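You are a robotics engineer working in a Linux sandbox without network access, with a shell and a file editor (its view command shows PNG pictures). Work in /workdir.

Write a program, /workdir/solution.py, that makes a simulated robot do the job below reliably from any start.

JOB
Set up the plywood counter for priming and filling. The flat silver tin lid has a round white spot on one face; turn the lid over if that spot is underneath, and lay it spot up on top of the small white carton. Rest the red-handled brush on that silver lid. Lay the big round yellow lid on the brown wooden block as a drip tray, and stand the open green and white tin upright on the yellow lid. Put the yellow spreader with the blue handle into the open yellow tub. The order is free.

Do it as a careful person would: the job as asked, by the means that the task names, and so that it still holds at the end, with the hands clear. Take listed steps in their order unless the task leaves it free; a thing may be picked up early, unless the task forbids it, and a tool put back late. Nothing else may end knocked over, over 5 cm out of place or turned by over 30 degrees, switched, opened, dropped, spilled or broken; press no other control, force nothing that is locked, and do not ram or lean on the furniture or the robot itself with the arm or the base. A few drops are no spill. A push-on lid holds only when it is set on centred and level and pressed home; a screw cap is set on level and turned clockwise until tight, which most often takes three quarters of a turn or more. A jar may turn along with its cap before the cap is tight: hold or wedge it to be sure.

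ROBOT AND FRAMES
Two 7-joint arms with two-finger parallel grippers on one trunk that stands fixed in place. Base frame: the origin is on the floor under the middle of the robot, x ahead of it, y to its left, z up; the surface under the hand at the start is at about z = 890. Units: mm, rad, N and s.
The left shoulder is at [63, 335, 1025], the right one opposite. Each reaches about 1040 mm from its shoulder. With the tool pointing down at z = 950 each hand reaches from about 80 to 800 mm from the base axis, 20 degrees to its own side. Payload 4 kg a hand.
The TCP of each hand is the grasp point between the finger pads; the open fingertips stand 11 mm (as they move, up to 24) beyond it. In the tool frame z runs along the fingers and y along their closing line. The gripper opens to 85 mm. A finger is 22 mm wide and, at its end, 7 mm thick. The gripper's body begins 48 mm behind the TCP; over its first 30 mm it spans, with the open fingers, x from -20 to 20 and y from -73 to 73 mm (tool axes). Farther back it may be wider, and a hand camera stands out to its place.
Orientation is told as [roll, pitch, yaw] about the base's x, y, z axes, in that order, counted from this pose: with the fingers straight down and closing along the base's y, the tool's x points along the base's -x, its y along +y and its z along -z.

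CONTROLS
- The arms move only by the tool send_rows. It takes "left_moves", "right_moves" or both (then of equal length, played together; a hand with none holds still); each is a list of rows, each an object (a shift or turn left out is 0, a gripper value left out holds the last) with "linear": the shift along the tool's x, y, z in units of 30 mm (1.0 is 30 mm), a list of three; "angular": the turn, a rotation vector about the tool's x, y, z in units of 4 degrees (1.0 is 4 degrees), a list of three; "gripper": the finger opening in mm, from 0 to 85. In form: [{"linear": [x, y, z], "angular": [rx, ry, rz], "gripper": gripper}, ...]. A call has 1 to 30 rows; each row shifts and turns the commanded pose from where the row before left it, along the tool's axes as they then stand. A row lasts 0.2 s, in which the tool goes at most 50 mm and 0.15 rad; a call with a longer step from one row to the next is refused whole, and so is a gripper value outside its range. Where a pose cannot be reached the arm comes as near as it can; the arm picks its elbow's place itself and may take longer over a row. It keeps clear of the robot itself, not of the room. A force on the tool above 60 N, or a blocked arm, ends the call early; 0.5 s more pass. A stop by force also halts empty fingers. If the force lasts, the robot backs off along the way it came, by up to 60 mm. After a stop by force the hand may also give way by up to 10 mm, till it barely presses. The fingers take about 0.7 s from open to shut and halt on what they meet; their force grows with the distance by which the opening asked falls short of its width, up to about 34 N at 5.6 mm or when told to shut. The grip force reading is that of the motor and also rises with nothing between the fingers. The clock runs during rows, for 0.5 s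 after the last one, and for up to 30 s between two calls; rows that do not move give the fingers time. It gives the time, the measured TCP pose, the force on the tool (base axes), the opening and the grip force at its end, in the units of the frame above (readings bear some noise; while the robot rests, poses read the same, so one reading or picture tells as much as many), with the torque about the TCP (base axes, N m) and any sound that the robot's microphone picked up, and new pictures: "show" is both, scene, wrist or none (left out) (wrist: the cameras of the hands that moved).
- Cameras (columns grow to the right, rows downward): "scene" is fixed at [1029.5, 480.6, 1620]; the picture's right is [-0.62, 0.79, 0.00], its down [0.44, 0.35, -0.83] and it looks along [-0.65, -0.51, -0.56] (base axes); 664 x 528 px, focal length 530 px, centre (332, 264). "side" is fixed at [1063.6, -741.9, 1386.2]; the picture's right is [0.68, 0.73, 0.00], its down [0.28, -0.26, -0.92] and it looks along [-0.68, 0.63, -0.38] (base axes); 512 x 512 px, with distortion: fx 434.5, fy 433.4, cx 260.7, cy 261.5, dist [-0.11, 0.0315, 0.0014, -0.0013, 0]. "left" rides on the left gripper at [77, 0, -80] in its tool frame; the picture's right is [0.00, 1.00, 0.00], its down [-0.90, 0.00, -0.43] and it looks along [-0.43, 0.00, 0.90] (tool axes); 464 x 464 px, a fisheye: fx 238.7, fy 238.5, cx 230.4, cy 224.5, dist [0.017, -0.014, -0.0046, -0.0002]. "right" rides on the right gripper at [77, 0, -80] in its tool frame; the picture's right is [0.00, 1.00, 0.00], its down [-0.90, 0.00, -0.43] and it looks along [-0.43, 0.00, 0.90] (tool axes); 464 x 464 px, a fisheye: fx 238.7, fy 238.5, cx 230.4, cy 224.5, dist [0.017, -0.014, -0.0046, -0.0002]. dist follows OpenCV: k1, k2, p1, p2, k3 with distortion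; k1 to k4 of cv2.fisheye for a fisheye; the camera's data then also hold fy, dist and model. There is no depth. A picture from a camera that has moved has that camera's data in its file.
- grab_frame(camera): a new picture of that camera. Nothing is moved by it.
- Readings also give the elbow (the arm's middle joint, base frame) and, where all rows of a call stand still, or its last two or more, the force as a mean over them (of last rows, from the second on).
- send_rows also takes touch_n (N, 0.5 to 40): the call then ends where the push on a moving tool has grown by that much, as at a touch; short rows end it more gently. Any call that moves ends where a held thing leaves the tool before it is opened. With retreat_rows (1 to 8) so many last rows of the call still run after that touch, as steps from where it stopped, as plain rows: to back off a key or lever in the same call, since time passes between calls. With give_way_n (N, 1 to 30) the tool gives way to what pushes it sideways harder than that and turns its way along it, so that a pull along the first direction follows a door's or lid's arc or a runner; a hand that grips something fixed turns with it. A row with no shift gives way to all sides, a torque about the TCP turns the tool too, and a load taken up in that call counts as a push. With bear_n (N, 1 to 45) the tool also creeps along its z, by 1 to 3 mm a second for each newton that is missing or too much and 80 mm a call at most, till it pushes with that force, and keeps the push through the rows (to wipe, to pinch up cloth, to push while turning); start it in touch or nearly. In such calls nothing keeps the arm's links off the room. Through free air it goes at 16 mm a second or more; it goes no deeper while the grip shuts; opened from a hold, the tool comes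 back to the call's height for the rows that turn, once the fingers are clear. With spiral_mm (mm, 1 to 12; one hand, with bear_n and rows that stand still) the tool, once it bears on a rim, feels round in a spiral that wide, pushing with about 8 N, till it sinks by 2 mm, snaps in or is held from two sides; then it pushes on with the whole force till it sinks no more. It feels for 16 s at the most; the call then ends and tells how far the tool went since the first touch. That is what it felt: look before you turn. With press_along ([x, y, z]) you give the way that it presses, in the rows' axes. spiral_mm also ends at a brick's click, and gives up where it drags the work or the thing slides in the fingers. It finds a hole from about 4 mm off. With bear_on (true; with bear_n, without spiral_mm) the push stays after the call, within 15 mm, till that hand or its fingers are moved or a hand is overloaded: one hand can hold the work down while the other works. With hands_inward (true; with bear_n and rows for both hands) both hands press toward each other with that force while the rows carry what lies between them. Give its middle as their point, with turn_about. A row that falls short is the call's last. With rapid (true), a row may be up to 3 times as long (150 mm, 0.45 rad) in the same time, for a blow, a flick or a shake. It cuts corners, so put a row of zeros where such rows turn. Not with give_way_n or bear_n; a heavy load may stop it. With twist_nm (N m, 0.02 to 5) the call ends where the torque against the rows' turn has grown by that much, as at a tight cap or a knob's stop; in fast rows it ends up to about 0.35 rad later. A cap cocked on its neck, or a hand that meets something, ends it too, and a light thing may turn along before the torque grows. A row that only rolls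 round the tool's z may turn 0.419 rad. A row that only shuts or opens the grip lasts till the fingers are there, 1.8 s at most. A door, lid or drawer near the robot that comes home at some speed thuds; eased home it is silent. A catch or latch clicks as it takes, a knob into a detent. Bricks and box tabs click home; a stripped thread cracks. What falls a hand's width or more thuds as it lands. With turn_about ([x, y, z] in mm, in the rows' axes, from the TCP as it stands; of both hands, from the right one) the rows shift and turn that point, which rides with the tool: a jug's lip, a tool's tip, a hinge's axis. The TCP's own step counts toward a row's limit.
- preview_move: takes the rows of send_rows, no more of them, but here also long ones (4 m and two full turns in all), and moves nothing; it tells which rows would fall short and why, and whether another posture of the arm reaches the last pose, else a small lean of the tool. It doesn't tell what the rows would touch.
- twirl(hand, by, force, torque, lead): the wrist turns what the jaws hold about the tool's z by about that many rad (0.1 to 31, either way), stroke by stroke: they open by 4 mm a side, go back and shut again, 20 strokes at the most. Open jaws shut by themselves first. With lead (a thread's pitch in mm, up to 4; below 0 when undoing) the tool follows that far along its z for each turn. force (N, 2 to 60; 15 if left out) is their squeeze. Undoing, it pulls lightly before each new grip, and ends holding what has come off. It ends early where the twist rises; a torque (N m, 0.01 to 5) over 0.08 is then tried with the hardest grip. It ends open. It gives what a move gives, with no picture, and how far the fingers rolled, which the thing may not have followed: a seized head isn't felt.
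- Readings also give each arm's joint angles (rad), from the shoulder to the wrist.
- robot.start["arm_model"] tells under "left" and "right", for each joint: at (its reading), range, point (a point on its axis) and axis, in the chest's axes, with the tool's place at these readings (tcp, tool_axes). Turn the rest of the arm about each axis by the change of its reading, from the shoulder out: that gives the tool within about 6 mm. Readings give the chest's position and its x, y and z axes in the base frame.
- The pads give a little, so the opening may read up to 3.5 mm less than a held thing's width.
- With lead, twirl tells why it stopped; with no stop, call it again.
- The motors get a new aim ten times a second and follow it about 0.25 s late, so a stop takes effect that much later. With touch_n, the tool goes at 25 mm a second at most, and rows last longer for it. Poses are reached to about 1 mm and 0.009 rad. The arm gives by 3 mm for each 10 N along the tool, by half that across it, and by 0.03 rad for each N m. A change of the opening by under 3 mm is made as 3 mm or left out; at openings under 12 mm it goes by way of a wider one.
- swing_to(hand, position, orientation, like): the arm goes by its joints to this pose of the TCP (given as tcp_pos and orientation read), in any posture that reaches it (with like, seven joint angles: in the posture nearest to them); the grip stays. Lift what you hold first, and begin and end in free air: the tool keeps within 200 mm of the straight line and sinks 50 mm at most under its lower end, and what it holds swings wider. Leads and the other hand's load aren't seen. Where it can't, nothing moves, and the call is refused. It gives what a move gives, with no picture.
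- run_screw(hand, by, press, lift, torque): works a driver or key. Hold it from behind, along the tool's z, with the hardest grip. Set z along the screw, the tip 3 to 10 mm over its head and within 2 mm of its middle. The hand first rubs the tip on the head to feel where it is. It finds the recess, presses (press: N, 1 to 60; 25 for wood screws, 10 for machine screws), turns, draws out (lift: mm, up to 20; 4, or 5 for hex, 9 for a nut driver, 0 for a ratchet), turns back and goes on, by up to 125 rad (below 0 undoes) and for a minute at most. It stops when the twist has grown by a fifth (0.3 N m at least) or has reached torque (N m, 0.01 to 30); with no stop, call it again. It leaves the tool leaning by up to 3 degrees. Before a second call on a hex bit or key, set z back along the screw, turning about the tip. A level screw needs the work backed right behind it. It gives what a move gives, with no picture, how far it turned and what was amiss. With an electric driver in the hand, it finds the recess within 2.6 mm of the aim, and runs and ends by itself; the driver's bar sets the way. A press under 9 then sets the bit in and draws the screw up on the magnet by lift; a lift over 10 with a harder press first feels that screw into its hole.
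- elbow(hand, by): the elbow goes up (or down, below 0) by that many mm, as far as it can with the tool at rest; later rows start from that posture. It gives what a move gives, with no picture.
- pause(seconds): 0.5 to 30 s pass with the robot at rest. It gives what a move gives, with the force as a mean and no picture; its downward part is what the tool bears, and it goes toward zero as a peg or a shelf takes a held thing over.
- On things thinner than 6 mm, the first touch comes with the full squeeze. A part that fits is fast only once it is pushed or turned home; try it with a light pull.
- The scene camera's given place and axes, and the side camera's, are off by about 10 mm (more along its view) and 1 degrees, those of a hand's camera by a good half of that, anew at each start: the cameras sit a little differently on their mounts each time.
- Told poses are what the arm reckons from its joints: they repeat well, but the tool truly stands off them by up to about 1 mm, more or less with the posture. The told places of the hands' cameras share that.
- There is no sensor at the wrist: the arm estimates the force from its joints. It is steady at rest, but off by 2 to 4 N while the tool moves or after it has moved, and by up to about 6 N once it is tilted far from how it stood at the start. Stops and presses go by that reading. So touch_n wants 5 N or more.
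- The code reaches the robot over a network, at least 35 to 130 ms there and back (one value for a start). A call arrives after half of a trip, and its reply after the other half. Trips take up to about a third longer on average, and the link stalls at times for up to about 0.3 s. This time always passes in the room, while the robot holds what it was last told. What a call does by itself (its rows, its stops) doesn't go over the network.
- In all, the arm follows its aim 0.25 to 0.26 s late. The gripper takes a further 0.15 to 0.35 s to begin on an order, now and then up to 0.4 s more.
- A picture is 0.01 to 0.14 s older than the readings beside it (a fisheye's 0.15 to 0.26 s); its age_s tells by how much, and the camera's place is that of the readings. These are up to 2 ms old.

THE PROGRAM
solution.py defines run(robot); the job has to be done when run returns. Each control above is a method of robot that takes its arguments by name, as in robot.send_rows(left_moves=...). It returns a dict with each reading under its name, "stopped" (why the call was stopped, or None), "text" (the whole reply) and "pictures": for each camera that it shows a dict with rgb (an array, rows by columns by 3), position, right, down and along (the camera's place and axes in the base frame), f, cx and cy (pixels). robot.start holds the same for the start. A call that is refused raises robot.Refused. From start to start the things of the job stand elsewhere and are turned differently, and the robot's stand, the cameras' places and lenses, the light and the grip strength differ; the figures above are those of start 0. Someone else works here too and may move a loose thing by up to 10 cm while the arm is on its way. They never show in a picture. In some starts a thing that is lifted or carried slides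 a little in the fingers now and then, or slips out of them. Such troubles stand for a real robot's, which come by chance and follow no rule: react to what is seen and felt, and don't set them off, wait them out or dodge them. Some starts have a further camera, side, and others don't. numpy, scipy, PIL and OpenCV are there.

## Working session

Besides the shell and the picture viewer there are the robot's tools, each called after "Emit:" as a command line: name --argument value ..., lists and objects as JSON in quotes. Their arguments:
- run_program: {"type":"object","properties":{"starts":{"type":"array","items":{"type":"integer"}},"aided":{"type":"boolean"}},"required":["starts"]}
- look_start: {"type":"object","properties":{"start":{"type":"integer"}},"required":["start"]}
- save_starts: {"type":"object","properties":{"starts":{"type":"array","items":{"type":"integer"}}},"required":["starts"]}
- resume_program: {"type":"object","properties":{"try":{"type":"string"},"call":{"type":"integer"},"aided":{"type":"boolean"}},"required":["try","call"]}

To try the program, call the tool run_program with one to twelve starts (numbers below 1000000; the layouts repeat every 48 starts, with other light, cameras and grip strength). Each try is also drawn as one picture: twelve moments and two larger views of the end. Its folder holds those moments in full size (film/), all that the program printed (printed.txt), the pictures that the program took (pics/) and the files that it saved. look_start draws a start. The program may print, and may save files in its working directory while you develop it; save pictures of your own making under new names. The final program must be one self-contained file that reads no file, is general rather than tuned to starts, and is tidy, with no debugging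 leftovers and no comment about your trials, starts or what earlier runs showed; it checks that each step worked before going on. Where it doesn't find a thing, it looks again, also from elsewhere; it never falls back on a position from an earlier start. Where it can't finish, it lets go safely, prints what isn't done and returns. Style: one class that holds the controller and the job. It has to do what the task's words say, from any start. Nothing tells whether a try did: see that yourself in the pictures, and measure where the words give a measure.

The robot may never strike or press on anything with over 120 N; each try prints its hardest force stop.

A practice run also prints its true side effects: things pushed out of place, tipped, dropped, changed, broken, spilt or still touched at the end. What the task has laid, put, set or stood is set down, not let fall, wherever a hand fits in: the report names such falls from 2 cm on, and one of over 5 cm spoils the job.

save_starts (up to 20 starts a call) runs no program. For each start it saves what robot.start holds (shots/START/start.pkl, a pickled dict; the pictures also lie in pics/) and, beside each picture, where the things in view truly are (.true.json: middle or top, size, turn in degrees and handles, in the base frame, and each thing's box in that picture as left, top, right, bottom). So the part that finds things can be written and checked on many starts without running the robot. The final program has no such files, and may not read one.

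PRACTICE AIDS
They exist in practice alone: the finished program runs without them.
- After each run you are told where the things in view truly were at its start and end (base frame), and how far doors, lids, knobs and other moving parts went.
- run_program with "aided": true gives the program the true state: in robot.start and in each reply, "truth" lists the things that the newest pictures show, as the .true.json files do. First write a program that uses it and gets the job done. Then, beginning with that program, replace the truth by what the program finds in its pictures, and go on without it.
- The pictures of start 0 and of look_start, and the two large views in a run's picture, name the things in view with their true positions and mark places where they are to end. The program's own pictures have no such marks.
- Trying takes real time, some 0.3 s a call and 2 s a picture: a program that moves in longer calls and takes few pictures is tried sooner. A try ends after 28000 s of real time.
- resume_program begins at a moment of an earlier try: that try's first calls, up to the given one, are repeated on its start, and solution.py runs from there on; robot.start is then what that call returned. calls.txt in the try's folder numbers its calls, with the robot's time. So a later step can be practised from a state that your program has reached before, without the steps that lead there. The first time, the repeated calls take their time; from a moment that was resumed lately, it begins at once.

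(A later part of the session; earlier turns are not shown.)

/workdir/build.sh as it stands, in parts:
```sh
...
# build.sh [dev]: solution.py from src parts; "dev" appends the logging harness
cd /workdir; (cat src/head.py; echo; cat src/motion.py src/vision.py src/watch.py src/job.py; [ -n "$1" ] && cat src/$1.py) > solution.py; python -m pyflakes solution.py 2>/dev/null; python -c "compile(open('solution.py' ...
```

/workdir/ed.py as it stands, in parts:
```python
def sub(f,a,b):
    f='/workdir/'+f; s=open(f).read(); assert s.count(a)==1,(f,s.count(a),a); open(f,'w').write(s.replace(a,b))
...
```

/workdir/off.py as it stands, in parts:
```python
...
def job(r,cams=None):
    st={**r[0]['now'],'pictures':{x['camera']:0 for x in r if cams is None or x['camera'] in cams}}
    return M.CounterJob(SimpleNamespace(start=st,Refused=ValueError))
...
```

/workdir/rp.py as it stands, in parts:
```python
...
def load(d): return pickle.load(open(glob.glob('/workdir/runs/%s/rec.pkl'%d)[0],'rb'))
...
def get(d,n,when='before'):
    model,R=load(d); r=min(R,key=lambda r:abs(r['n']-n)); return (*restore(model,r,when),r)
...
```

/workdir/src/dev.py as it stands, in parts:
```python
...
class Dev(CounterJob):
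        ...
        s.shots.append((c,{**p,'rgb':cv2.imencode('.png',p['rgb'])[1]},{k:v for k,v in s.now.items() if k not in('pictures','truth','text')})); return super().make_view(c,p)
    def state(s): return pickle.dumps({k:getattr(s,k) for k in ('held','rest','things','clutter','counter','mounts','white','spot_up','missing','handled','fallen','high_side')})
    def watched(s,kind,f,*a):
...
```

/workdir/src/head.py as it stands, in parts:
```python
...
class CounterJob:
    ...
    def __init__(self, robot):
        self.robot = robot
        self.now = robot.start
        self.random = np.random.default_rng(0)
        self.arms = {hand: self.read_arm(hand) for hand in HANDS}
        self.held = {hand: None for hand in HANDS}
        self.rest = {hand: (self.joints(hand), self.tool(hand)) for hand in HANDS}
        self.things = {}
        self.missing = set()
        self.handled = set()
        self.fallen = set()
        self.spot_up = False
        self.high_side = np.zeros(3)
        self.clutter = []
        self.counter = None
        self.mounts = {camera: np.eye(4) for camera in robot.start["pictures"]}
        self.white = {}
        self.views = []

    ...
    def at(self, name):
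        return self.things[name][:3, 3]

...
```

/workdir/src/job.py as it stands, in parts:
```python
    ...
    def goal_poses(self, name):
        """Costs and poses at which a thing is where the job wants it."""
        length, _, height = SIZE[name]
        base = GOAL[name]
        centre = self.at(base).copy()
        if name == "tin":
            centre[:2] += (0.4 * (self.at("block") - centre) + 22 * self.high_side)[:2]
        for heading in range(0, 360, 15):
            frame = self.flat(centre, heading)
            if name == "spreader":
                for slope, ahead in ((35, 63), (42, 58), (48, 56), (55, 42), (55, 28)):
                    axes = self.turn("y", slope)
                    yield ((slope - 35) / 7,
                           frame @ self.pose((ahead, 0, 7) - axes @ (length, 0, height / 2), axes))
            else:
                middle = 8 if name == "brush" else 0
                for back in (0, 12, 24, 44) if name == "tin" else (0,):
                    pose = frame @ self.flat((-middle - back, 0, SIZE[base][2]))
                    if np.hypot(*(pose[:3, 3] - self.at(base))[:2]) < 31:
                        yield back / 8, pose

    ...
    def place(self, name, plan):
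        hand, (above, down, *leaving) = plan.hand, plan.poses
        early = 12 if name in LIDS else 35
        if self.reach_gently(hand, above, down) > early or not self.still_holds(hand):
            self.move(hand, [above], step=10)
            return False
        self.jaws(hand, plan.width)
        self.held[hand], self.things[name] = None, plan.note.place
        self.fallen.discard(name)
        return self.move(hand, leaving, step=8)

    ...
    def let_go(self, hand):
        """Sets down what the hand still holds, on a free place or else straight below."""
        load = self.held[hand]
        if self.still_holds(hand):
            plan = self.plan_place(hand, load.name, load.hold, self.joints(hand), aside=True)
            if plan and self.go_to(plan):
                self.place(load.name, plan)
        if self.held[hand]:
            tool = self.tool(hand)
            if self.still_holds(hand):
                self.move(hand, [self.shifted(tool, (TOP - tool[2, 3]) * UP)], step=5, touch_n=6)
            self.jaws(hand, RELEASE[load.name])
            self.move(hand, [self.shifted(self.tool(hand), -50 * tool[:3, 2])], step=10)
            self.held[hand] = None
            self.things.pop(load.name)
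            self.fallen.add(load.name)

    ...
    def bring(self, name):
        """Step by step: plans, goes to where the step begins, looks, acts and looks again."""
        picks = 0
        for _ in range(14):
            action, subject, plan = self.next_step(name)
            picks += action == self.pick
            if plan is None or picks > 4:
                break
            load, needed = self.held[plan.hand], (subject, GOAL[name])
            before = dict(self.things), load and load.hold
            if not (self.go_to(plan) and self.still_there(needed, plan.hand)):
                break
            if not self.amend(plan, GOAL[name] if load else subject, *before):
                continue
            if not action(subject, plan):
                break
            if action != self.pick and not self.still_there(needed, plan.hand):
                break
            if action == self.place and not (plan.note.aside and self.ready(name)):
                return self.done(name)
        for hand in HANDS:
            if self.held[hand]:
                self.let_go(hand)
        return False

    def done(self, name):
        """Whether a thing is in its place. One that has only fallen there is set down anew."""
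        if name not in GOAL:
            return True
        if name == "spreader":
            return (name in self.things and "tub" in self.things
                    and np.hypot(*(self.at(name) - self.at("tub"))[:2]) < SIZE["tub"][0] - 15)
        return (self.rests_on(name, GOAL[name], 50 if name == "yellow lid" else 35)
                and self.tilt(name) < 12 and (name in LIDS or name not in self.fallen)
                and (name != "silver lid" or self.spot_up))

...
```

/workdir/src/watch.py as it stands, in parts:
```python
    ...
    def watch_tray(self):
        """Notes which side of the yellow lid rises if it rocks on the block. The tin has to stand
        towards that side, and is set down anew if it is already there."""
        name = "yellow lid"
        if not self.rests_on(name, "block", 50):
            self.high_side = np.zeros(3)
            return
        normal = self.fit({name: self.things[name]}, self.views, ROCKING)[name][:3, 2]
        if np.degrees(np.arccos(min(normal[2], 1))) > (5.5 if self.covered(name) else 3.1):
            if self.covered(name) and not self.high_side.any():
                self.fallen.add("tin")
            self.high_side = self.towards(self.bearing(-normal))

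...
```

```bash
cd /workdir && cut -c1-330 runs/032_start274/log.txt; grep -n "ACT\|look" runs/030_start274/log.txt | cut -c1-200 | head -30; tail -3 runs/033_start244/log.txt | cut -c1-600
```

```text
136 look tub(850,-420,890)0.60/107 e4 blo(981,92,889)0.60/66 e3 yel(975,91,916)0.63/86 e3 tin(982,100,937)0.58/128 e1 car(761,118,890)0.38/42 e3 sil(784,-13,890)0.35/39 e3 spr(750,-155,889)0.69/45 e3 bru(511,-321,889)0.65/54 e6 spot False high [-0.6, -0.8] gone [] truth [('sil', [785.0, -10.0, 894.0], 180), ('yel', [973.0, 94.0,
138 227 l send_ [] [964.7, 138.4, 1043.8] F [0.2, -1.3, -1.4] w 41.9 q [0.54, 1.14, 1.06, 0.62, -0.9, 0.68, -0.0]   
139 228 l swing [] [968.2, 132.8, 1045.6] F [1.4, -0.9, -0.5] w 41.9 q [0.51, 1.14, 1.04, 0.57, -0.9, 0.7, 0.02] dq 0.02  
140 229 l swing [] [975.0, 128.4, 1048.4] F [0.7, -1.1, -0.7] w 41.9 q [0.47, 1.15, 1.04, 0.52, -1.0, 0.73, 0.13] dq 0.02  
141 230 l swing [] [982.0, 128.6, 1050.6] F [-0.5, -2.0, -1.6] w 41.9 q [0.41, 1.16, 0.98, 0.46, -1.03, 0.74, 0.22] dq 0.02  
142 231 l swing [] [985.6, 130.8, 1051.8] F [1.8, -3.2, -1.7] w 41.9 q [0.38, 1.16, 0.96, 0.43, -1.05, 0.76, 0.26] dq 0.04  
143 232 l swing [] [989.6, 145.5, 1047.6] F [0.0, -1.1, -0.6] w 41.9 q [0.34, 1.17, 0.93, 0.4, -1.06, 0.78, 0.28] dq 0.06  
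148 look tub(850,-420,890)0.62/101 e4 blo(980,92,889)0.65/67 e2 yel(974,91,916)0.59/92 e3 tin(983,101,937)0.60/134 e1 car(763,118,890)0.41/46 e3 sil(784,-13,890)0.41/44 e4 spr(750,-155,889)0.69/45 e3 bru(511,-321,889)0.65/52 e6 spot False high [-0.6, -0.8] gone [] truth [('sil', [785.0, -10.0, 894.0], 180), ('yel', [973.0, 94.0,
148 ACT G tin left 15.887935162329313 35.000136840911665
149 236 l send_ [] [990.1, 148.6, 1046.3] F [0.3, -2.6, -0.6] w 41.9 q [0.34, 1.17, 0.92, 0.41, -1.07, 0.77, 0.28]   
150 241 l send_ ['touch_n'] [989.2, 148.7, 1001.8] F [1.3, -1.2, -1.0] w 41.9 q [0.36, 1.18, 0.85, 0.54, -1.1, 0.67, 0.41]   
151 243 l send_ [] [989.0, 149.1, 1004.4] F [1.5, -2.2, 1.9] w 7.9 q [0.36, 1.18, 0.85, 0.53, -1.1, 0.68, 0.4]   
152 244 l send_ [] [991.2, 149.4, 1028.4] F [0.6, -2.1, -5.7] w 7.9 q [0.33, 1.18, 0.89, 0.41, -1.04, 0.76, 0.3]   
153 247 l send_ ['touch_n'] [989.3, 147.9, 1010.7] F [0.5, -1.7, -4.8] w 7.9 q [0.37, 1.17, 0.84, 0.55, -1.08, 0.66, 0.4]   
154 248 l send_ [] [989.8, 148.2, 1016.6] F [-0.1, 0.0, 0.8] w 42.5 q [0.37, 1.16, 0.83, 0.55, -1.08, 0.66, 0.4]   
155 250 l send_ [] [990.0, 148.9, 1045.0] F [0.5, -3.2, 0.4] w 42.5 q [0.33, 1.17, 0.88, 0.4, -1.02, 0.77, 0.27]   
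162 look tub(850,-420,890)0.62/101 e4 blo(981,92,889)0.59/65 e3 yel(974,91,916)0.59/93 e3 tin(989,109,937)0.54/137 e3 car(763,118,890)0.41/47 e4 sil(784,-13,890)0.40/44 e4 spr(750,-155,889)0.69/45 e3 bru(511,-321,889)0.65/52 e6 spot False high [-0.7, -0.7] gone [] truth [('sil', [785.0, -10.0, 894.0], 180), ('yel', [972.0, 94.0,
162 ACT G tin left 8.680423197404886 35.00020701114605
163 256 l send_ [] [997.8, 156.4, 1046.1] F [0.6, -0.7, -1.0] w 42.5 q [0.28, 1.19, 0.87, 0.31, -1.03, 0.8, 0.26]   
164 260 l send_ ['touch_n'] [996.9, 156.5, 1000.8] F [1.0, -2.6, 0.6] w 42.5 q [0.33, 1.2, 0.86, 0.48, -1.1, 0.69, 0.38]   
165 261 l send_ [] [996.5, 156.8, 1002.1] F [2.4, -2.1, 1.3] w 7.9 q [0.33, 1.21, 0.87, 0.47, -1.09, 0.7, 0.37]   
166 264 l send_ [] [998.4, 157.2, 1011.5] F [0.5, -1.1, -2.6] w 7.9 q [0.29, 1.22, 0.88, 0.35, -1.04, 0.78, 0.29]  stopped in row 5 (left hand): the arm was blocked; the commanded pose is now the measured one 
167 265 l send_ ['touch_n'] [996.8, 156.7, 1007.0] F [0.2, -0.9, -0.9] w 7.9 q [0.31, 1.2, 0.83, 0.45, -1.07, 0.71, 0.37]  stopped in row 4 (left hand): the force on the tool changed by as much as was asked; the commanded pose now lies on the  
168 266 l send_ [] [997.4, 156.7, 1006.9] F [-0.2, -1.7, -0.8] w 42.5 q [0.32, 1.2, 0.84, 0.44, -1.06, 0.71, 0.35]   
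169 268 l send_ [] [997.2, 156.9, 1046.1] F [0.9, -1.3, -0.3] w 42.5 q [0.27, 1.2, 0.88, 0.28, -1.01, 0.82, 0.23]   
13:35 look tub(850,-421,890)0.62/82 e5 blo(982,92,889)0.75/100 e3 yel(511,-101,889)0.67/98 e2 tin(794,292,889)0.49/129 e2 car(762,119,890)0.56/81 e2 sil(787,-11,890)0.47/52 e3 spr(750,-154,889)0.65/90
14:35 ACT s yellow lid right 0.3898430466440163 90.0
19:44 look tub(850,-421,890)0.61/79 e5 blo(982,93,889)0.74/101 e3 yel(429,-57,890)0.71/102 e2 tin(794,293,889)0.51/129 e2 car(762,119,890)0.59/81 e2 sil(787,-11,890)0.56/41 e3 spr(750,-154,889)0.62/64
26:55 look tub(850,-421,890)0.58/104 e5 blo(982,92,889)0.74/103 e3 yel(429,-57,890)0.50/121 e2 tin(793,292,889)0.51/129 e2 car(762,120,890)0.60/92 e2 sil(787,-11,890)0.51/53 e3 spr(750,-155,889)0.56/7
27:55 ACT G yellow lid right 6.741815574476947 19.999999999999996
54:86 look tub(850,-421,890)0.61/73 e5 blo(977,93,889)0.61/107 e2 yel(979,92,995)0.57/107 e9 tin(793,293,889)0.51/129 e2 car(763,119,890)0.50/81 e2 sil(787,-11,890)0.48/28 e3 spr(750,-155,889)0.53/31 
55:86 ACT P yellow lid right 8.127668467794333 14.012912335421408
60:95 look tub(850,-421,890)0.60/75 e5 blo(980,93,889)0.61/77 e2 yel(975,92,916)0.66/132 e3 tin(794,293,889)0.53/131 e2 car(762,119,890)0.50/81 e2 sil(780,-12,890)0.54/49 e5 spr(750,-155,889)0.62/33 e
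68:107 look tub(851,-420,890)0.61/108 e4 blo(981,91,889)0.65/82 e3 yel(976,92,916)0.73/110 e3 tin(792,291,889)0.55/143 e3 car(761,118,890)0.55/76 e3 sil(784,-13,890)0.48/45 e3 spr(750,-155,889)0.64/60
69:107 ACT G tin left 4.966597397658859 35.00013551373175
78:120 look tub(850,-420,890)0.61/105 e4 blo(981,92,889)0.67/60 e3 yel(976,92,916)0.77/71 e3 tin(989,92,966)0.43/117 e3 car(761,118,890)0.39/42 e3 sil(784,-13,890)0.41/38 e3 spr(750,-155,889)0.68/46 e
79:120 ACT P tin left 2.296987337959658 35.00000000000001
86:131 look tub(850,-420,890)0.60/107 e4 blo(981,92,889)0.60/65 e3 yel(975,91,916)0.64/86 e3 tin(982,100,937)0.57/128 e1 car(761,118,890)0.39/42 e3 sil(784,-13,890)0.36/39 e3 spr(750,-155,889)0.69/45 
93:142 look tub(850,-421,890)0.60/75 e4 blo(981,92,889)0.65/82 e2 yel(975,92,916)0.63/107 e3 tin(990,101,937)0.46/124 e7 car(762,120,890)0.55/109 e2 sil(785,-12,890)0.54/83 e3 spr(747,-155,889)0.67/60
94:142 ACT G spreader right 11.411169648481463 57.999656227311235
115:185 look tub(850,-421,890)0.61/76 e5 blo(980,92,889)0.64/78 e3 yel(975,92,916)0.68/115 e3 tin(989,100,937)0.45/133 e7 car(761,120,890)0.56/120 e2 sil(783,-12,890)0.56/62 e3 spr(753,-153,889)0.62/5
116:185 ACT s silver lid right 2.0056900419836583 62.000000000000014
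121:194 look tub(850,-421,890)0.60/75 e5 blo(980,92,889)0.63/71 e3 yel(975,92,916)0.64/102 e3 tin(990,100,937)0.49/112 e7 car(762,119,890)0.55/127 e2 sil(693,-6,889)0.58/55 e3 spr(752,-153,889)0.65/88
124:201 look tub(850,-421,890)0.61/78 e5 blo(981,92,889)0.63/69 e3 yel(975,92,916)0.66/93 e3 tin(990,101,937)0.49/112 e7 car(762,119,890)0.53/113 e2 sil(695,-6,889)0.55/58 e3 spr(751,-155,889)0.62/85 
125:201 ACT s silver lid right 1.310123947466171 74.99999999999997
131:211 look tub(850,-421,890)0.60/75 e5 blo(981,93,889)0.62/57 e3 yel(975,91,916)0.71/80 e3 tin(990,101,937)0.49/112 e7 car(762,119,890)0.49/91 e3 sil(413,136,890)0.66/74 e3 spr(751,-155,889)0.63/59 
139:223 look tub(850,-421,890)0.61/76 e5 blo(981,92,889)0.60/62 e3 yel(974,91,916)0.66/86 e3 tin(990,100,937)0.48/115 e7 car(762,119,890)0.48/111 e3 sil(414,135,890)0.55/84 e4 spr(751,-155,889)0.62/61
140:223 ACT G silver lid right 1.703348477163414 19.999999999999996
170:275 look tub(850,-421,890)0.60/75 e4 blo(981,92,889)0.64/82 e3 yel(975,92,916)0.63/108 e3 tin(990,101,937)0.45/125 e7 car(762,120,890)0.54/109 e2 spr(693,-83,889)0.60/57 e4 bru(512,-321,889)0.48/2
175:284 look tub(850,-421,890)0.61/77 e4 blo(981,92,889)0.63/74 e3 yel(975,92,916)0.65/99 e3 tin(990,100,937)0.50/112 e7 car(762,120,890)0.55/111 e2 spr(692,-83,889)0.68/57 e3 bru(510,-321,889)0.55/29
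176:284 ACT G spreader right 9.544189749137177 70.00000509879695
197:327 look tub(850,-420,890)0.60/106 e4 blo(981,93,889)0.66/58 e3 yel(975,91,916)0.73/79 e3 tin(990,100,937)0.51/96 e8 car(762,120,890)0.50/88 e2 spr(697,-82,889)0.58/51 e3 bru(510,-321,889)0.60/62 
198:327 ACT s silver lid left 1.2928233864309235 90.0
203:336 look tub(850,-420,890)0.60/107 e4 blo(981,92,889)0.66/58 e3 yel(975,91,916)0.74/79 e3 tin(990,101,937)0.50/96 e8 car(762,119,890)0.48/72 e3 spr(697,-82,889)0.58/51 e3 bru(510,-321,889)0.60/62 
215:352 look tub(850,-421,890)0.60/75 e5 blo(981,93,889)0.63/61 e3 yel(974,91,916)0.68/86 e3 tin(990,100,937)0.48/120 e7 car(762,120,890)0.51/110 e2 spr(697,-82,889)0.51/75 e3 bru(511,-321,889)0.55/48
138 214 l send_ [] [720.0, 128.7, 998.7] F [1.2, 0.4, 0.0] w 22.0 q [0.06, 0.83, -0.71, 0.97, 0.72, 1.22, -0.68]   
139 216 l send_ [] [719.7, 127.2, 1040.5] F [0.2, 0.5, -0.9] w 22.0 q [0.09, 0.8, -0.71, 0.88, 0.7, 1.31, -0.64]   
144 look tub(571,-347,890)0.63/91 e-1 blo(731,59,890)0.65/79 e-1 yel(737,62,916)0.69/103 e-1 tin(721,79,937)0.65/128 e-1 car(444,203,890)0.48/77 e-1 sil(366,103,889)0.43/27 e-1 spr(688,-133,889)0.61/83 e-1 bru(327,-386,890)0.55/51 e-1 spot False high [-0.6, 0.8] gone [] truth []
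```

View /workdir/runs/032_start274/film.png

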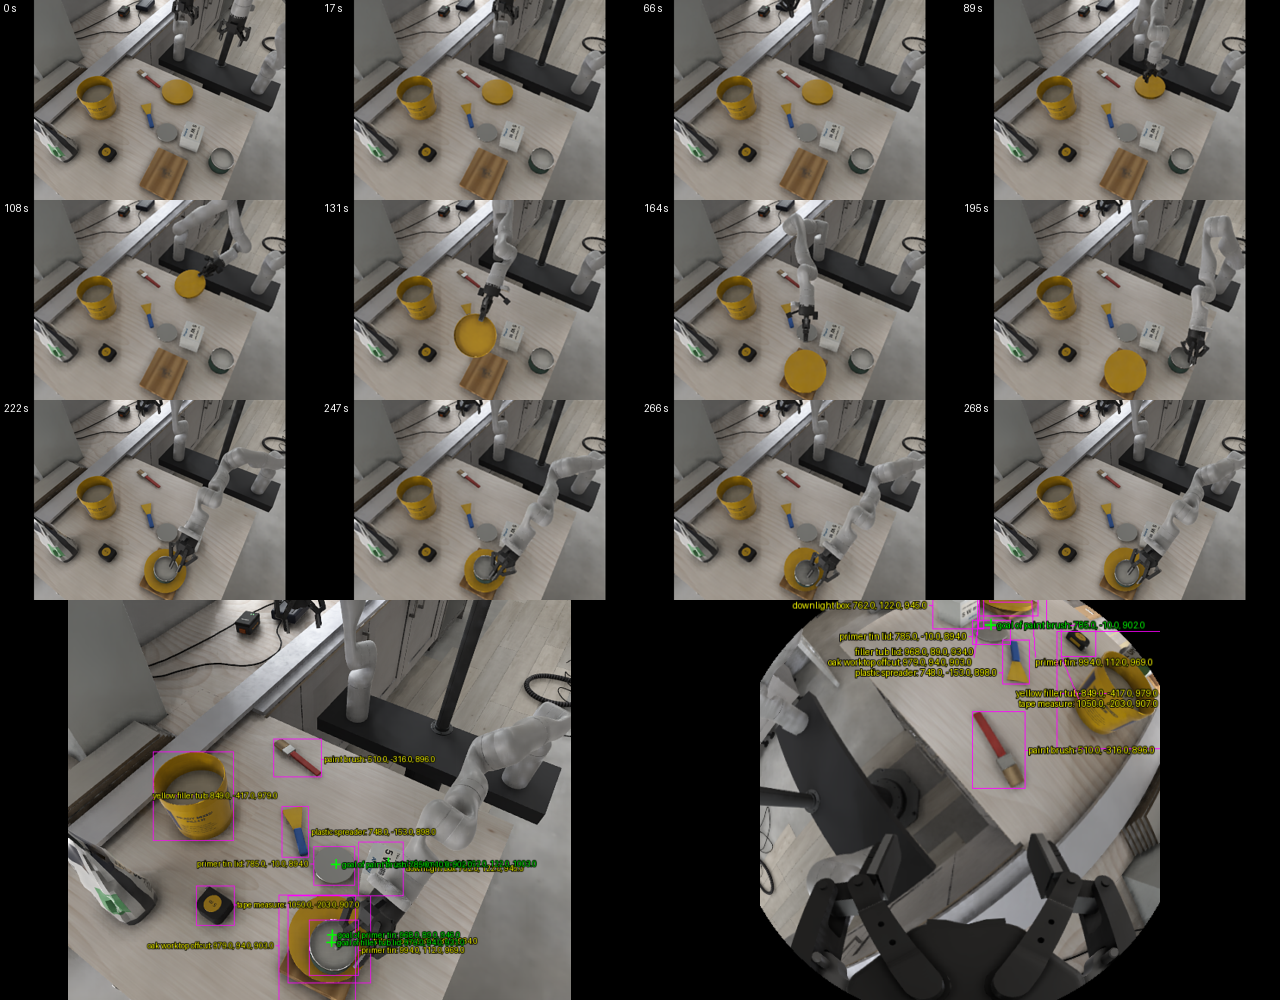

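```bash
cd /workdir && cat fin.py; cat > /tmp/rock.py <<'EOF'
import pickle,glob,numpy as np
rows=[]
for f in sorted(glob.glob('runs/0*/rec.pkl')):
    if int(f[5:8])<14: continue
    try: m,R=pickle.load(open(f,'rb'))
    except Exception as e: continue
    T={}; seen={}
    for r in R:
        T.update(r.get('truth') or {})
        t=r.get('truth') or {}
        if 'yellow lid' in t and 'block' in T and 925<t['yellow lid']['centre'][2]<940 and np.hypot(*np.subtract(t['yellow lid']['centre'],T['block']['centre'])[:2])<50:
            b=T['block']; a=np.radians(b['yaw']); M=np.array([[np.cos(a),np.sin(a)],[-np.sin(a),np.cos(a)]])
            l=t['yellow lid']; o=M@np.subtract(l['centre'],b['centre'])[:2]
            tin=T.get('tin'); on=tin and 965<tin['centre'][2]<978 and np.hypot(*np.subtract(tin['centre'],l['centre'])[:2])<60
            to=M@np.subtract(tin['centre'],l['centre'])[:2] if on else None
            seen[bool(on)]=((l['yaw']-b['yaw']),o.round(),l['tilt'],l['centre'][2],None if to is None else to.round())
    for k,v in seen.items(): rows.append((v[0]%90,f[5:-8],k,v))
for r in sorted(rows,key=lambda r:r[0]): print('%3d'%r[0],'%4d'%(r[3][0]%360),r[1],'tin' if r[2] else '   ','off',r[3][1],'tilt',r[3][2],'z',r[3][3],r[3][4])
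EOF
python /tmp/rock.py
```

```text
"""fin.py <glob>: last truth of each thing in aided dev runs"""
from rp import *
for d in sorted(glob.glob('/workdir/runs/%s'%sys.argv[1])):
    m,R=load(os.path.basename(d)); T={}
    for r in R: T.update(r['truth'])
    f=lambda a,b: round(float(np.hypot(*np.subtract(T[a]['centre'],T[b]['centre'])[:2])))
    print(os.path.basename(d),' '.join('%s off%d z%d t%d |'%(n[:3],f(n,b),T[n]['centre'][2],T[n]['tilt']) for n,b in M.GOAL.items() if n in T))
  6    6 018_start156     off [ 2. -5.] tilt 0 z 933.0 None
  6    6 018_start156 tin off [ 2. -5.] tilt 0 z 933.0 [ 0. -1.]
  7    7 023_start156     off [3. 1.] tilt 0 z 934.0 None
  7    7 023_start156 tin off [3. 1.] tilt 0 z 933.0 [-4. -3.]
  7    7 023_start197     off [-3.  0.] tilt 0 z 934.0 None
  7    7 023_start197 tin off [-3.  0.] tilt 0 z 933.0 [ 1. -2.]
 10   10 017_start27     off [ 1. -3.] tilt 0 z 933.0 None
 10   10 017_start27 tin off [ 1. -3.] tilt 0 z 933.0 [-1.  2.]
 14  194 014_start3     off [ 5. -0.] tilt 0 z 934.0 None
 14  194 014_start3 tin off [ 6. -0.] tilt 0 z 933.0 [-4. -0.]
 17  287 023_start196 tin off [14. 10.] tilt 0 z 933.0 [-12.  -8.]
 18  288 030_start244 tin off [7. 4.] tilt 7 z 932.0 [ 1. -4.]
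 19  289 023_start196     off [10.  2.] tilt 7 z 932.0 None
 20   20 018_start171 tin off [ 18. -20.] tilt 4 z 928.0 [ 1. -0.]
 21   21 022_start187     off [-3. 12.] tilt 0 z 934.0 None
 21   21 022_start187 tin off [-3. 12.] tilt 0 z 934.0 [-1.  2.]
 22   22 016_start9     off [-2. -1.] tilt 0 z 934.0 None
 22   22 016_start9 tin off [-3. -1.] tilt 0 z 934.0 [2. 1.]
 27  297 018_start155     off [-0.  1.] tilt 7 z 932.0 None
 27  297 018_start155 tin off [-0.  1.] tilt 7 z 932.0 [ 2. -9.]
 27   27 030_start264     off [-5.  2.] tilt 0 z 934.0 None
 27   27 030_start264 tin off [-4.  3.] tilt 0 z 933.0 [-1. -3.]
 28  298 016_start4     off [ 0. -1.] tilt 7 z 932.0 None
 28  298 016_start4 tin off [ 0. -1.] tilt 7 z 932.0 [ 6. -7.]
 29  119 016_start24     off [-1. -1.] tilt 7 z 932.0 None
 29  119 016_start24 tin off [-1. -1.] tilt 7 z 932.0 [1. 0.]
 30  120 022_start191     off [-7.  0.] tilt 7 z 932.0 None
 30  120 022_start191 tin off [-6. -0.] tilt 7 z 932.0 [-4.  2.]
 34   34 014_start7     off [ 3. -3.] tilt 0 z 934.0 None
 34   34 014_start7 tin off [ 4. -3.] tilt 0 z 933.0 [-0.  2.]
 35  215 016_start15     off [-6.  1.] tilt 0 z 934.0 None
 35  215 016_start15 tin off [-7.  0.] tilt 0 z 934.0 [-1.  2.]
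 35  125 022_start188     off [-10.  -1.] tilt 6 z 932.0 None
 35  125 022_start188 tin off [-9. -1.] tilt 6 z 932.0 [0. 0.]
 36  306 017_start8     off [-1.  2.] tilt 4 z 929.0 None
 36  306 017_start8 tin off [-3.  2.] tilt 4 z 929.0 [-1.  2.]
 36   36 018_start173     off [-1.  0.] tilt 0 z 933.0 None
 36   36 018_start173 tin off [-1.  0.] tilt 0 z 933.0 [-1.  0.]
 36  306 022_start160     off [ 0. -2.] tilt 6 z 932.0 None
 36  306 022_start160 tin off [ 0. -2.] tilt 6 z 932.0 [ 3. -2.]
 37  307 018_start174     off [ 1. -1.] tilt 6 z 932.0 None
 37  307 018_start174 tin off [-0. -1.] tilt 6 z 932.0 [ 2. -3.]
 37  307 030_start248     off [8. 1.] tilt 4 z 929.0 None
 38  128 014_start1     off [-4. -1.] tilt 4 z 929.0 None
 38  128 014_start1 tin off [-2. -1.] tilt 4 z 929.0 [0. 2.]
 38  308 030_start248 tin off [-4.  0.] tilt 4 z 929.0 [12. -2.]
 39  219 022_start177     off [ 4. -7.] tilt 0 z 934.0 None
 39  219 022_start177 tin off [ 4. -7.] tilt 0 z 934.0 [-1.  1.]
 40  310 023_start190 tin off [ 6. -2.] tilt 5 z 929.0 [-5.  2.]
 41  311 022_start190 tin off [ 7. -3.] tilt 5 z 929.0 [-2.  2.]
 41  311 023_start190     off [ 9. -2.] tilt 5 z 929.0 None
 41  131 023_start235     off [-7. -9.] tilt 6 z 932.0 None
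 41  131 023_start235 tin off [-7. -8.] tilt 6 z 932.0 [-4.  2.]
 42  222 018_start175     off [2. 2.] tilt 0 z 934.0 None
 42  222 018_start175 tin off [2. 2.] tilt 0 z 934.0 [0. 4.]
 42  312 022_start190     off [ 9. -3.] tilt 5 z 929.0 None
 45  225 030_start253     off [ 9. -0.] tilt 0 z 934.0 None
 45  225 030_start253 tin off [ 8. -1.] tilt 0 z 934.0 [-4.  1.]
 45  135 030_start283     off [-7. -8.] tilt 7 z 933.0 None
 45  135 030_start283 tin off [-6. -9.] tilt 7 z 933.0 [-6. -3.]
 46  316 018_start163     off [-0.  2.] tilt 7 z 933.0 None
 46  316 018_start163 tin off [-4.  1.] tilt 0 z 933.0 [-16.   2.]
 49  139 014_start2     off [0. 0.] tilt 0 z 933.0 None
 49  139 014_start2 tin off [0. 0.] tilt 0 z 933.0 [-1.  0.]
 49  319 017_start13     off [ 3. -1.] tilt 0 z 933.0 None
 49  319 017_start13 tin off [ 2. -0.] tilt 0 z 933.0 [1. 0.]
 50  230 022_start180 tin off [10. -2.] tilt 0 z 933.0 [-12.  -1.]
 51  231 022_start180     off [ 1. -3.] tilt 0 z 934.0 None
 55  145 017_start34     off [4. 1.] tilt 0 z 933.0 None
 55  145 017_start34 tin off [ 4. -0.] tilt 0 z 933.0 [ 4. -3.]
 56  236 022_start181     off [-0. -1.] tilt 0 z 934.0 None
 56  236 022_start181 tin off [-0. -1.] tilt 0 z 933.0 [-3.  1.]
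 58  148 030_start274     off [6. 0.] tilt 0 z 933.0 None
 58  148 030_start274 tin off [ 6. -1.] tilt 8 z 934.0 [-11.  -6.]
 61  241 030_start255     off [-25.   7.] tilt 0 z 934.0 None
 61  241 030_start255 tin off [-24.   7.] tilt 0 z 934.0 [6. 1.]
 66  246 018_start166     off [-8. -1.] tilt 0 z 934.0 None
 66  246 018_start166 tin off [-8. -1.] tilt 0 z 934.0 [-1.  1.]
 68  248 017_start17     off [-0. -2.] tilt 0 z 934.0 None
 68  248 017_start17 tin off [-0. -2.] tilt 0 z 933.0 [ 2. -2.]
 69  249 018_start158     off [ 2. -4.] tilt 0 z 934.0 None
 69  249 018_start158 tin off [ 1. -4.] tilt 0 z 934.0 [-1.  0.]
 69  249 030_start257     off [ -2. -11.] tilt 0 z 934.0 None
 69  249 030_start257 tin off [ -2. -11.] tilt 0 z 933.0 [3. 6.]
 72   72 017_start39     off [ 2. -5.] tilt 0 z 934.0 None
 72   72 017_start39 tin off [ 2. -5.] tilt 0 z 934.0 [1. 1.]
 72  252 022_start176     off [ 4. -8.] tilt 0 z 934.0 None
 72  252 022_start176 tin off [ 3. -7.] tilt 0 z 934.0 [ 1. -1.]
 73   73 023_start189     off [-9. 12.] tilt 0 z 934.0 None
 73   73 023_start189 tin off [-9. 13.] tilt 0 z 934.0 [ 6. -6.]
 73  163 023_start226     off [ 3. -0.] tilt 0 z 933.0 None
 73  163 023_start226 tin off [ 2. -0.] tilt 0 z 933.0 [-4.  5.]
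 73   73 030_start279     off [-0.  6.] tilt 0 z 934.0 None
 73   73 030_start279 tin off [0. 5.] tilt 0 z 933.0 [0. 0.]
 75   75 022_start189     off [25. 27.] tilt 6 z 930.0 None
 75  165 023_start192     off [-1. -5.] tilt 0 z 933.0 None
 75  165 023_start192 tin off [-1. -5.] tilt 0 z 933.0 [-1. -1.]
 75  165 030_start240     off [-3. -7.] tilt 0 z 933.0 None
 75  165 030_start240 tin off [-3. -7.] tilt 0 z 933.0 [3. 0.]
 76   76 022_start189 tin off [27. 25.] tilt 6 z 930.0 [-1. -1.]
 83  353 030_start249     off [4. 3.] tilt 0 z 933.0 None
 83  353 030_start249 tin off [3. 3.] tilt 0 z 933.0 [ 0. -1.]
 85   85 030_start267 tin off [-16.  -4.] tilt 0 z 934.0 [4. 1.]
 86   86 023_start219     off [-6.  1.] tilt 3 z 938.0 None
 89  359 022_start149     off [-7.  4.] tilt 0 z 934.0 None
 89  359 022_start149 tin off [-7.  4.] tilt 0 z 934.0 [ 2. -2.]
```

```bash
cd /workdir
cat > /tmp/p.py <<'EOF'
from ed import *
sub('src/head.py','self.fallen = set()','self.redo = set()')
sub('src/watch.py','self.fallen.add("tin")','self.redo.add("tin")')
sub('src/job.py','        self.fallen.discard(name)\n','')
sub('src/job.py','self.fallen.add(load.name)','self.redo.add(load.name)')
sub('src/job.py','name not in self.fallen','name not in self.redo')
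sub('src/job.py','        picks = 0\n','        picks = 0\n        self.redo.discard(name)\n')
sub('src/job.py','''            centre[:2] += (0.4 * (self.at("block") - centre) + 22 * self.high_side)[:2]
''','''            offset = (0.4 * (self.at("block") - centre) + 22 * self.high_side)[:2]
            centre[:2] += offset * 25 / max(np.linalg.norm(offset), 25)
''')
sub('src/dev.py',"'fallen'","'redo'")
EOF
PYTHONPATH=. python /tmp/p.py; grep -n "fallen" src/*.py ksim.py rp.py | cut -c1-160; ./build.sh; awk 'length>100{print FILENAME": "FNR": "length}' src/head.py src/motion.py src/vision.py src/watch.py src/job.py | wc -l; awk 'length>100{print FILENAME": "FNR": "$0}' src/head.py src/motion.py src/vision.py src/watch.py src/job.py
```

```text
src/job.py:388:        """Whether a thing is in its place. One that has only fallen there is set down anew."""
src/watch.py:23:    def fallen_poses(self, name, views):
src/watch.py:60:        for poses in (self.usual_poses, self.fallen_poses):
1547 solution.py
27
src/head.py: 176:         return any(self.rests_on(other, name, SIZE[name][0]) for other in GOAL if GOAL[other] == name)
src/motion.py: 58:         lift = np.arccos(np.clip((upper ** 2 + length ** 2 - fore ** 2) / (2 * upper * length), -1, 1))
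src/motion.py: 436:             legs = (self.route(hand, plan.joints, 35, True) or self.route(hand, plan.joints, 14, True)
src/motion.py: 463:                 rows.append({"linear": (delta[:3, 3] / 30).tolist(), "angular": (spin / 4).tolist()})
src/vision.py: 41:         return np.where(square < (6 if view.fisheye else 1.5), view.centre + view.focal * plane, -1e4)
src/vision.py: 67:                 found.append(self.sample(self.tones(view), pixels)[self.sample(view.free, pixels) > 0])
src/vision.py: 132:             left, right = (self.sample(view.shades, lines + normals[:, None, ::-1] * side, cv2.INTER_LINEAR)
src/vision.py: 137:             match = inward[:, 2:-10] * (0.35 + 0.65 * slope) - inward[:, 10:-2] * (0.35 - 0.35 * slope)
src/vision.py: 159:             np.array([5, 5, 7, 0.6, 0.6, 0.6]) * (1 if camera in HANDS else 2) for camera in cameras])
src/vision.py: 177:             trust = np.concatenate([edge.weight * np.clip(edge.match - 0.25, 0, 1) for edge in edges])
src/vision.py: 203:             weight = self.sample(view.free, pixels) * np.clip(way[..., 2], 0, None) / np.linalg.norm(way, axis=-1)
src/vision.py: 204:             along, across = np.gradient(self.sample(view.shades, pixels, cv2.INTER_LINEAR), axis=(0, 1))
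src/vision.py: 207:             total = total + weight * np.array([self.shows(view, pixels, colours), edge.real, edge.imag])
src/vision.py: 215:         cv2.fillConvexPoly(inner, cv2.convexHull((16 * outline[:, 1::-1]).astype(np.int32)), 1, shift=4)
src/vision.py: 217:         plus, minus, rim = (depth > 0) & (depth < 7), (depth < 0) & (depth > -4), np.abs(depth) < 1.5
src/vision.py: 228:             scores += np.array([sum(map(cv2.filter2D, plan, [-1] * 3, self.stencils(shape, heading)))
src/vision.py: 231:         peaks = (best == ndimage.maximum_filter(best, 7)) & (best > 0.15) & self.on_counter(points, -5)
src/vision.py: 254:         rise = ndimage.gaussian_filter1d(np.median(warm[(x > near) & (x < near + 800)], 0), 2, order=1)
src/watch.py: 51:             (score, seen), (before, _) = (self.agreement(name, each, views) for each in (pose, known))
src/watch.py: 114:         return self.pose(np.add(position, shift) * (1, side, 1), self.aim(side * heading, dip, roll))
src/job.py: 52:         """The best grip at one of the numbered places (cost, pose), counting the way on from there."""
src/job.py: 56:                    for index, (toll, place) in places.items() for extra, path in paths(name, place, grip)]
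src/job.py: 144:             options += [(cost + extra + 10 * aside, path, SimpleNamespace(place=target, aside=aside))
src/job.py: 158:         nodes = np.vstack([self.at(name), nodes[self.distance(nodes + 4 * UP, solids) > radius + 3]])
src/job.py: 236:                 return self.place, name, self.plan_place(hand, name, self.held[hand].hold, self.joints(hand))
src/job.py: 265:                       step=3 if self.tilt(name) > 5 else 10, bear_n=6, press_along=(-tool[2, :3]).tolist())
src/job.py: 296:                 if self.width(hand) > np.clip(width - 2, EMPTY, 6.2) and self.miss(hand, lifted) < 10:
```

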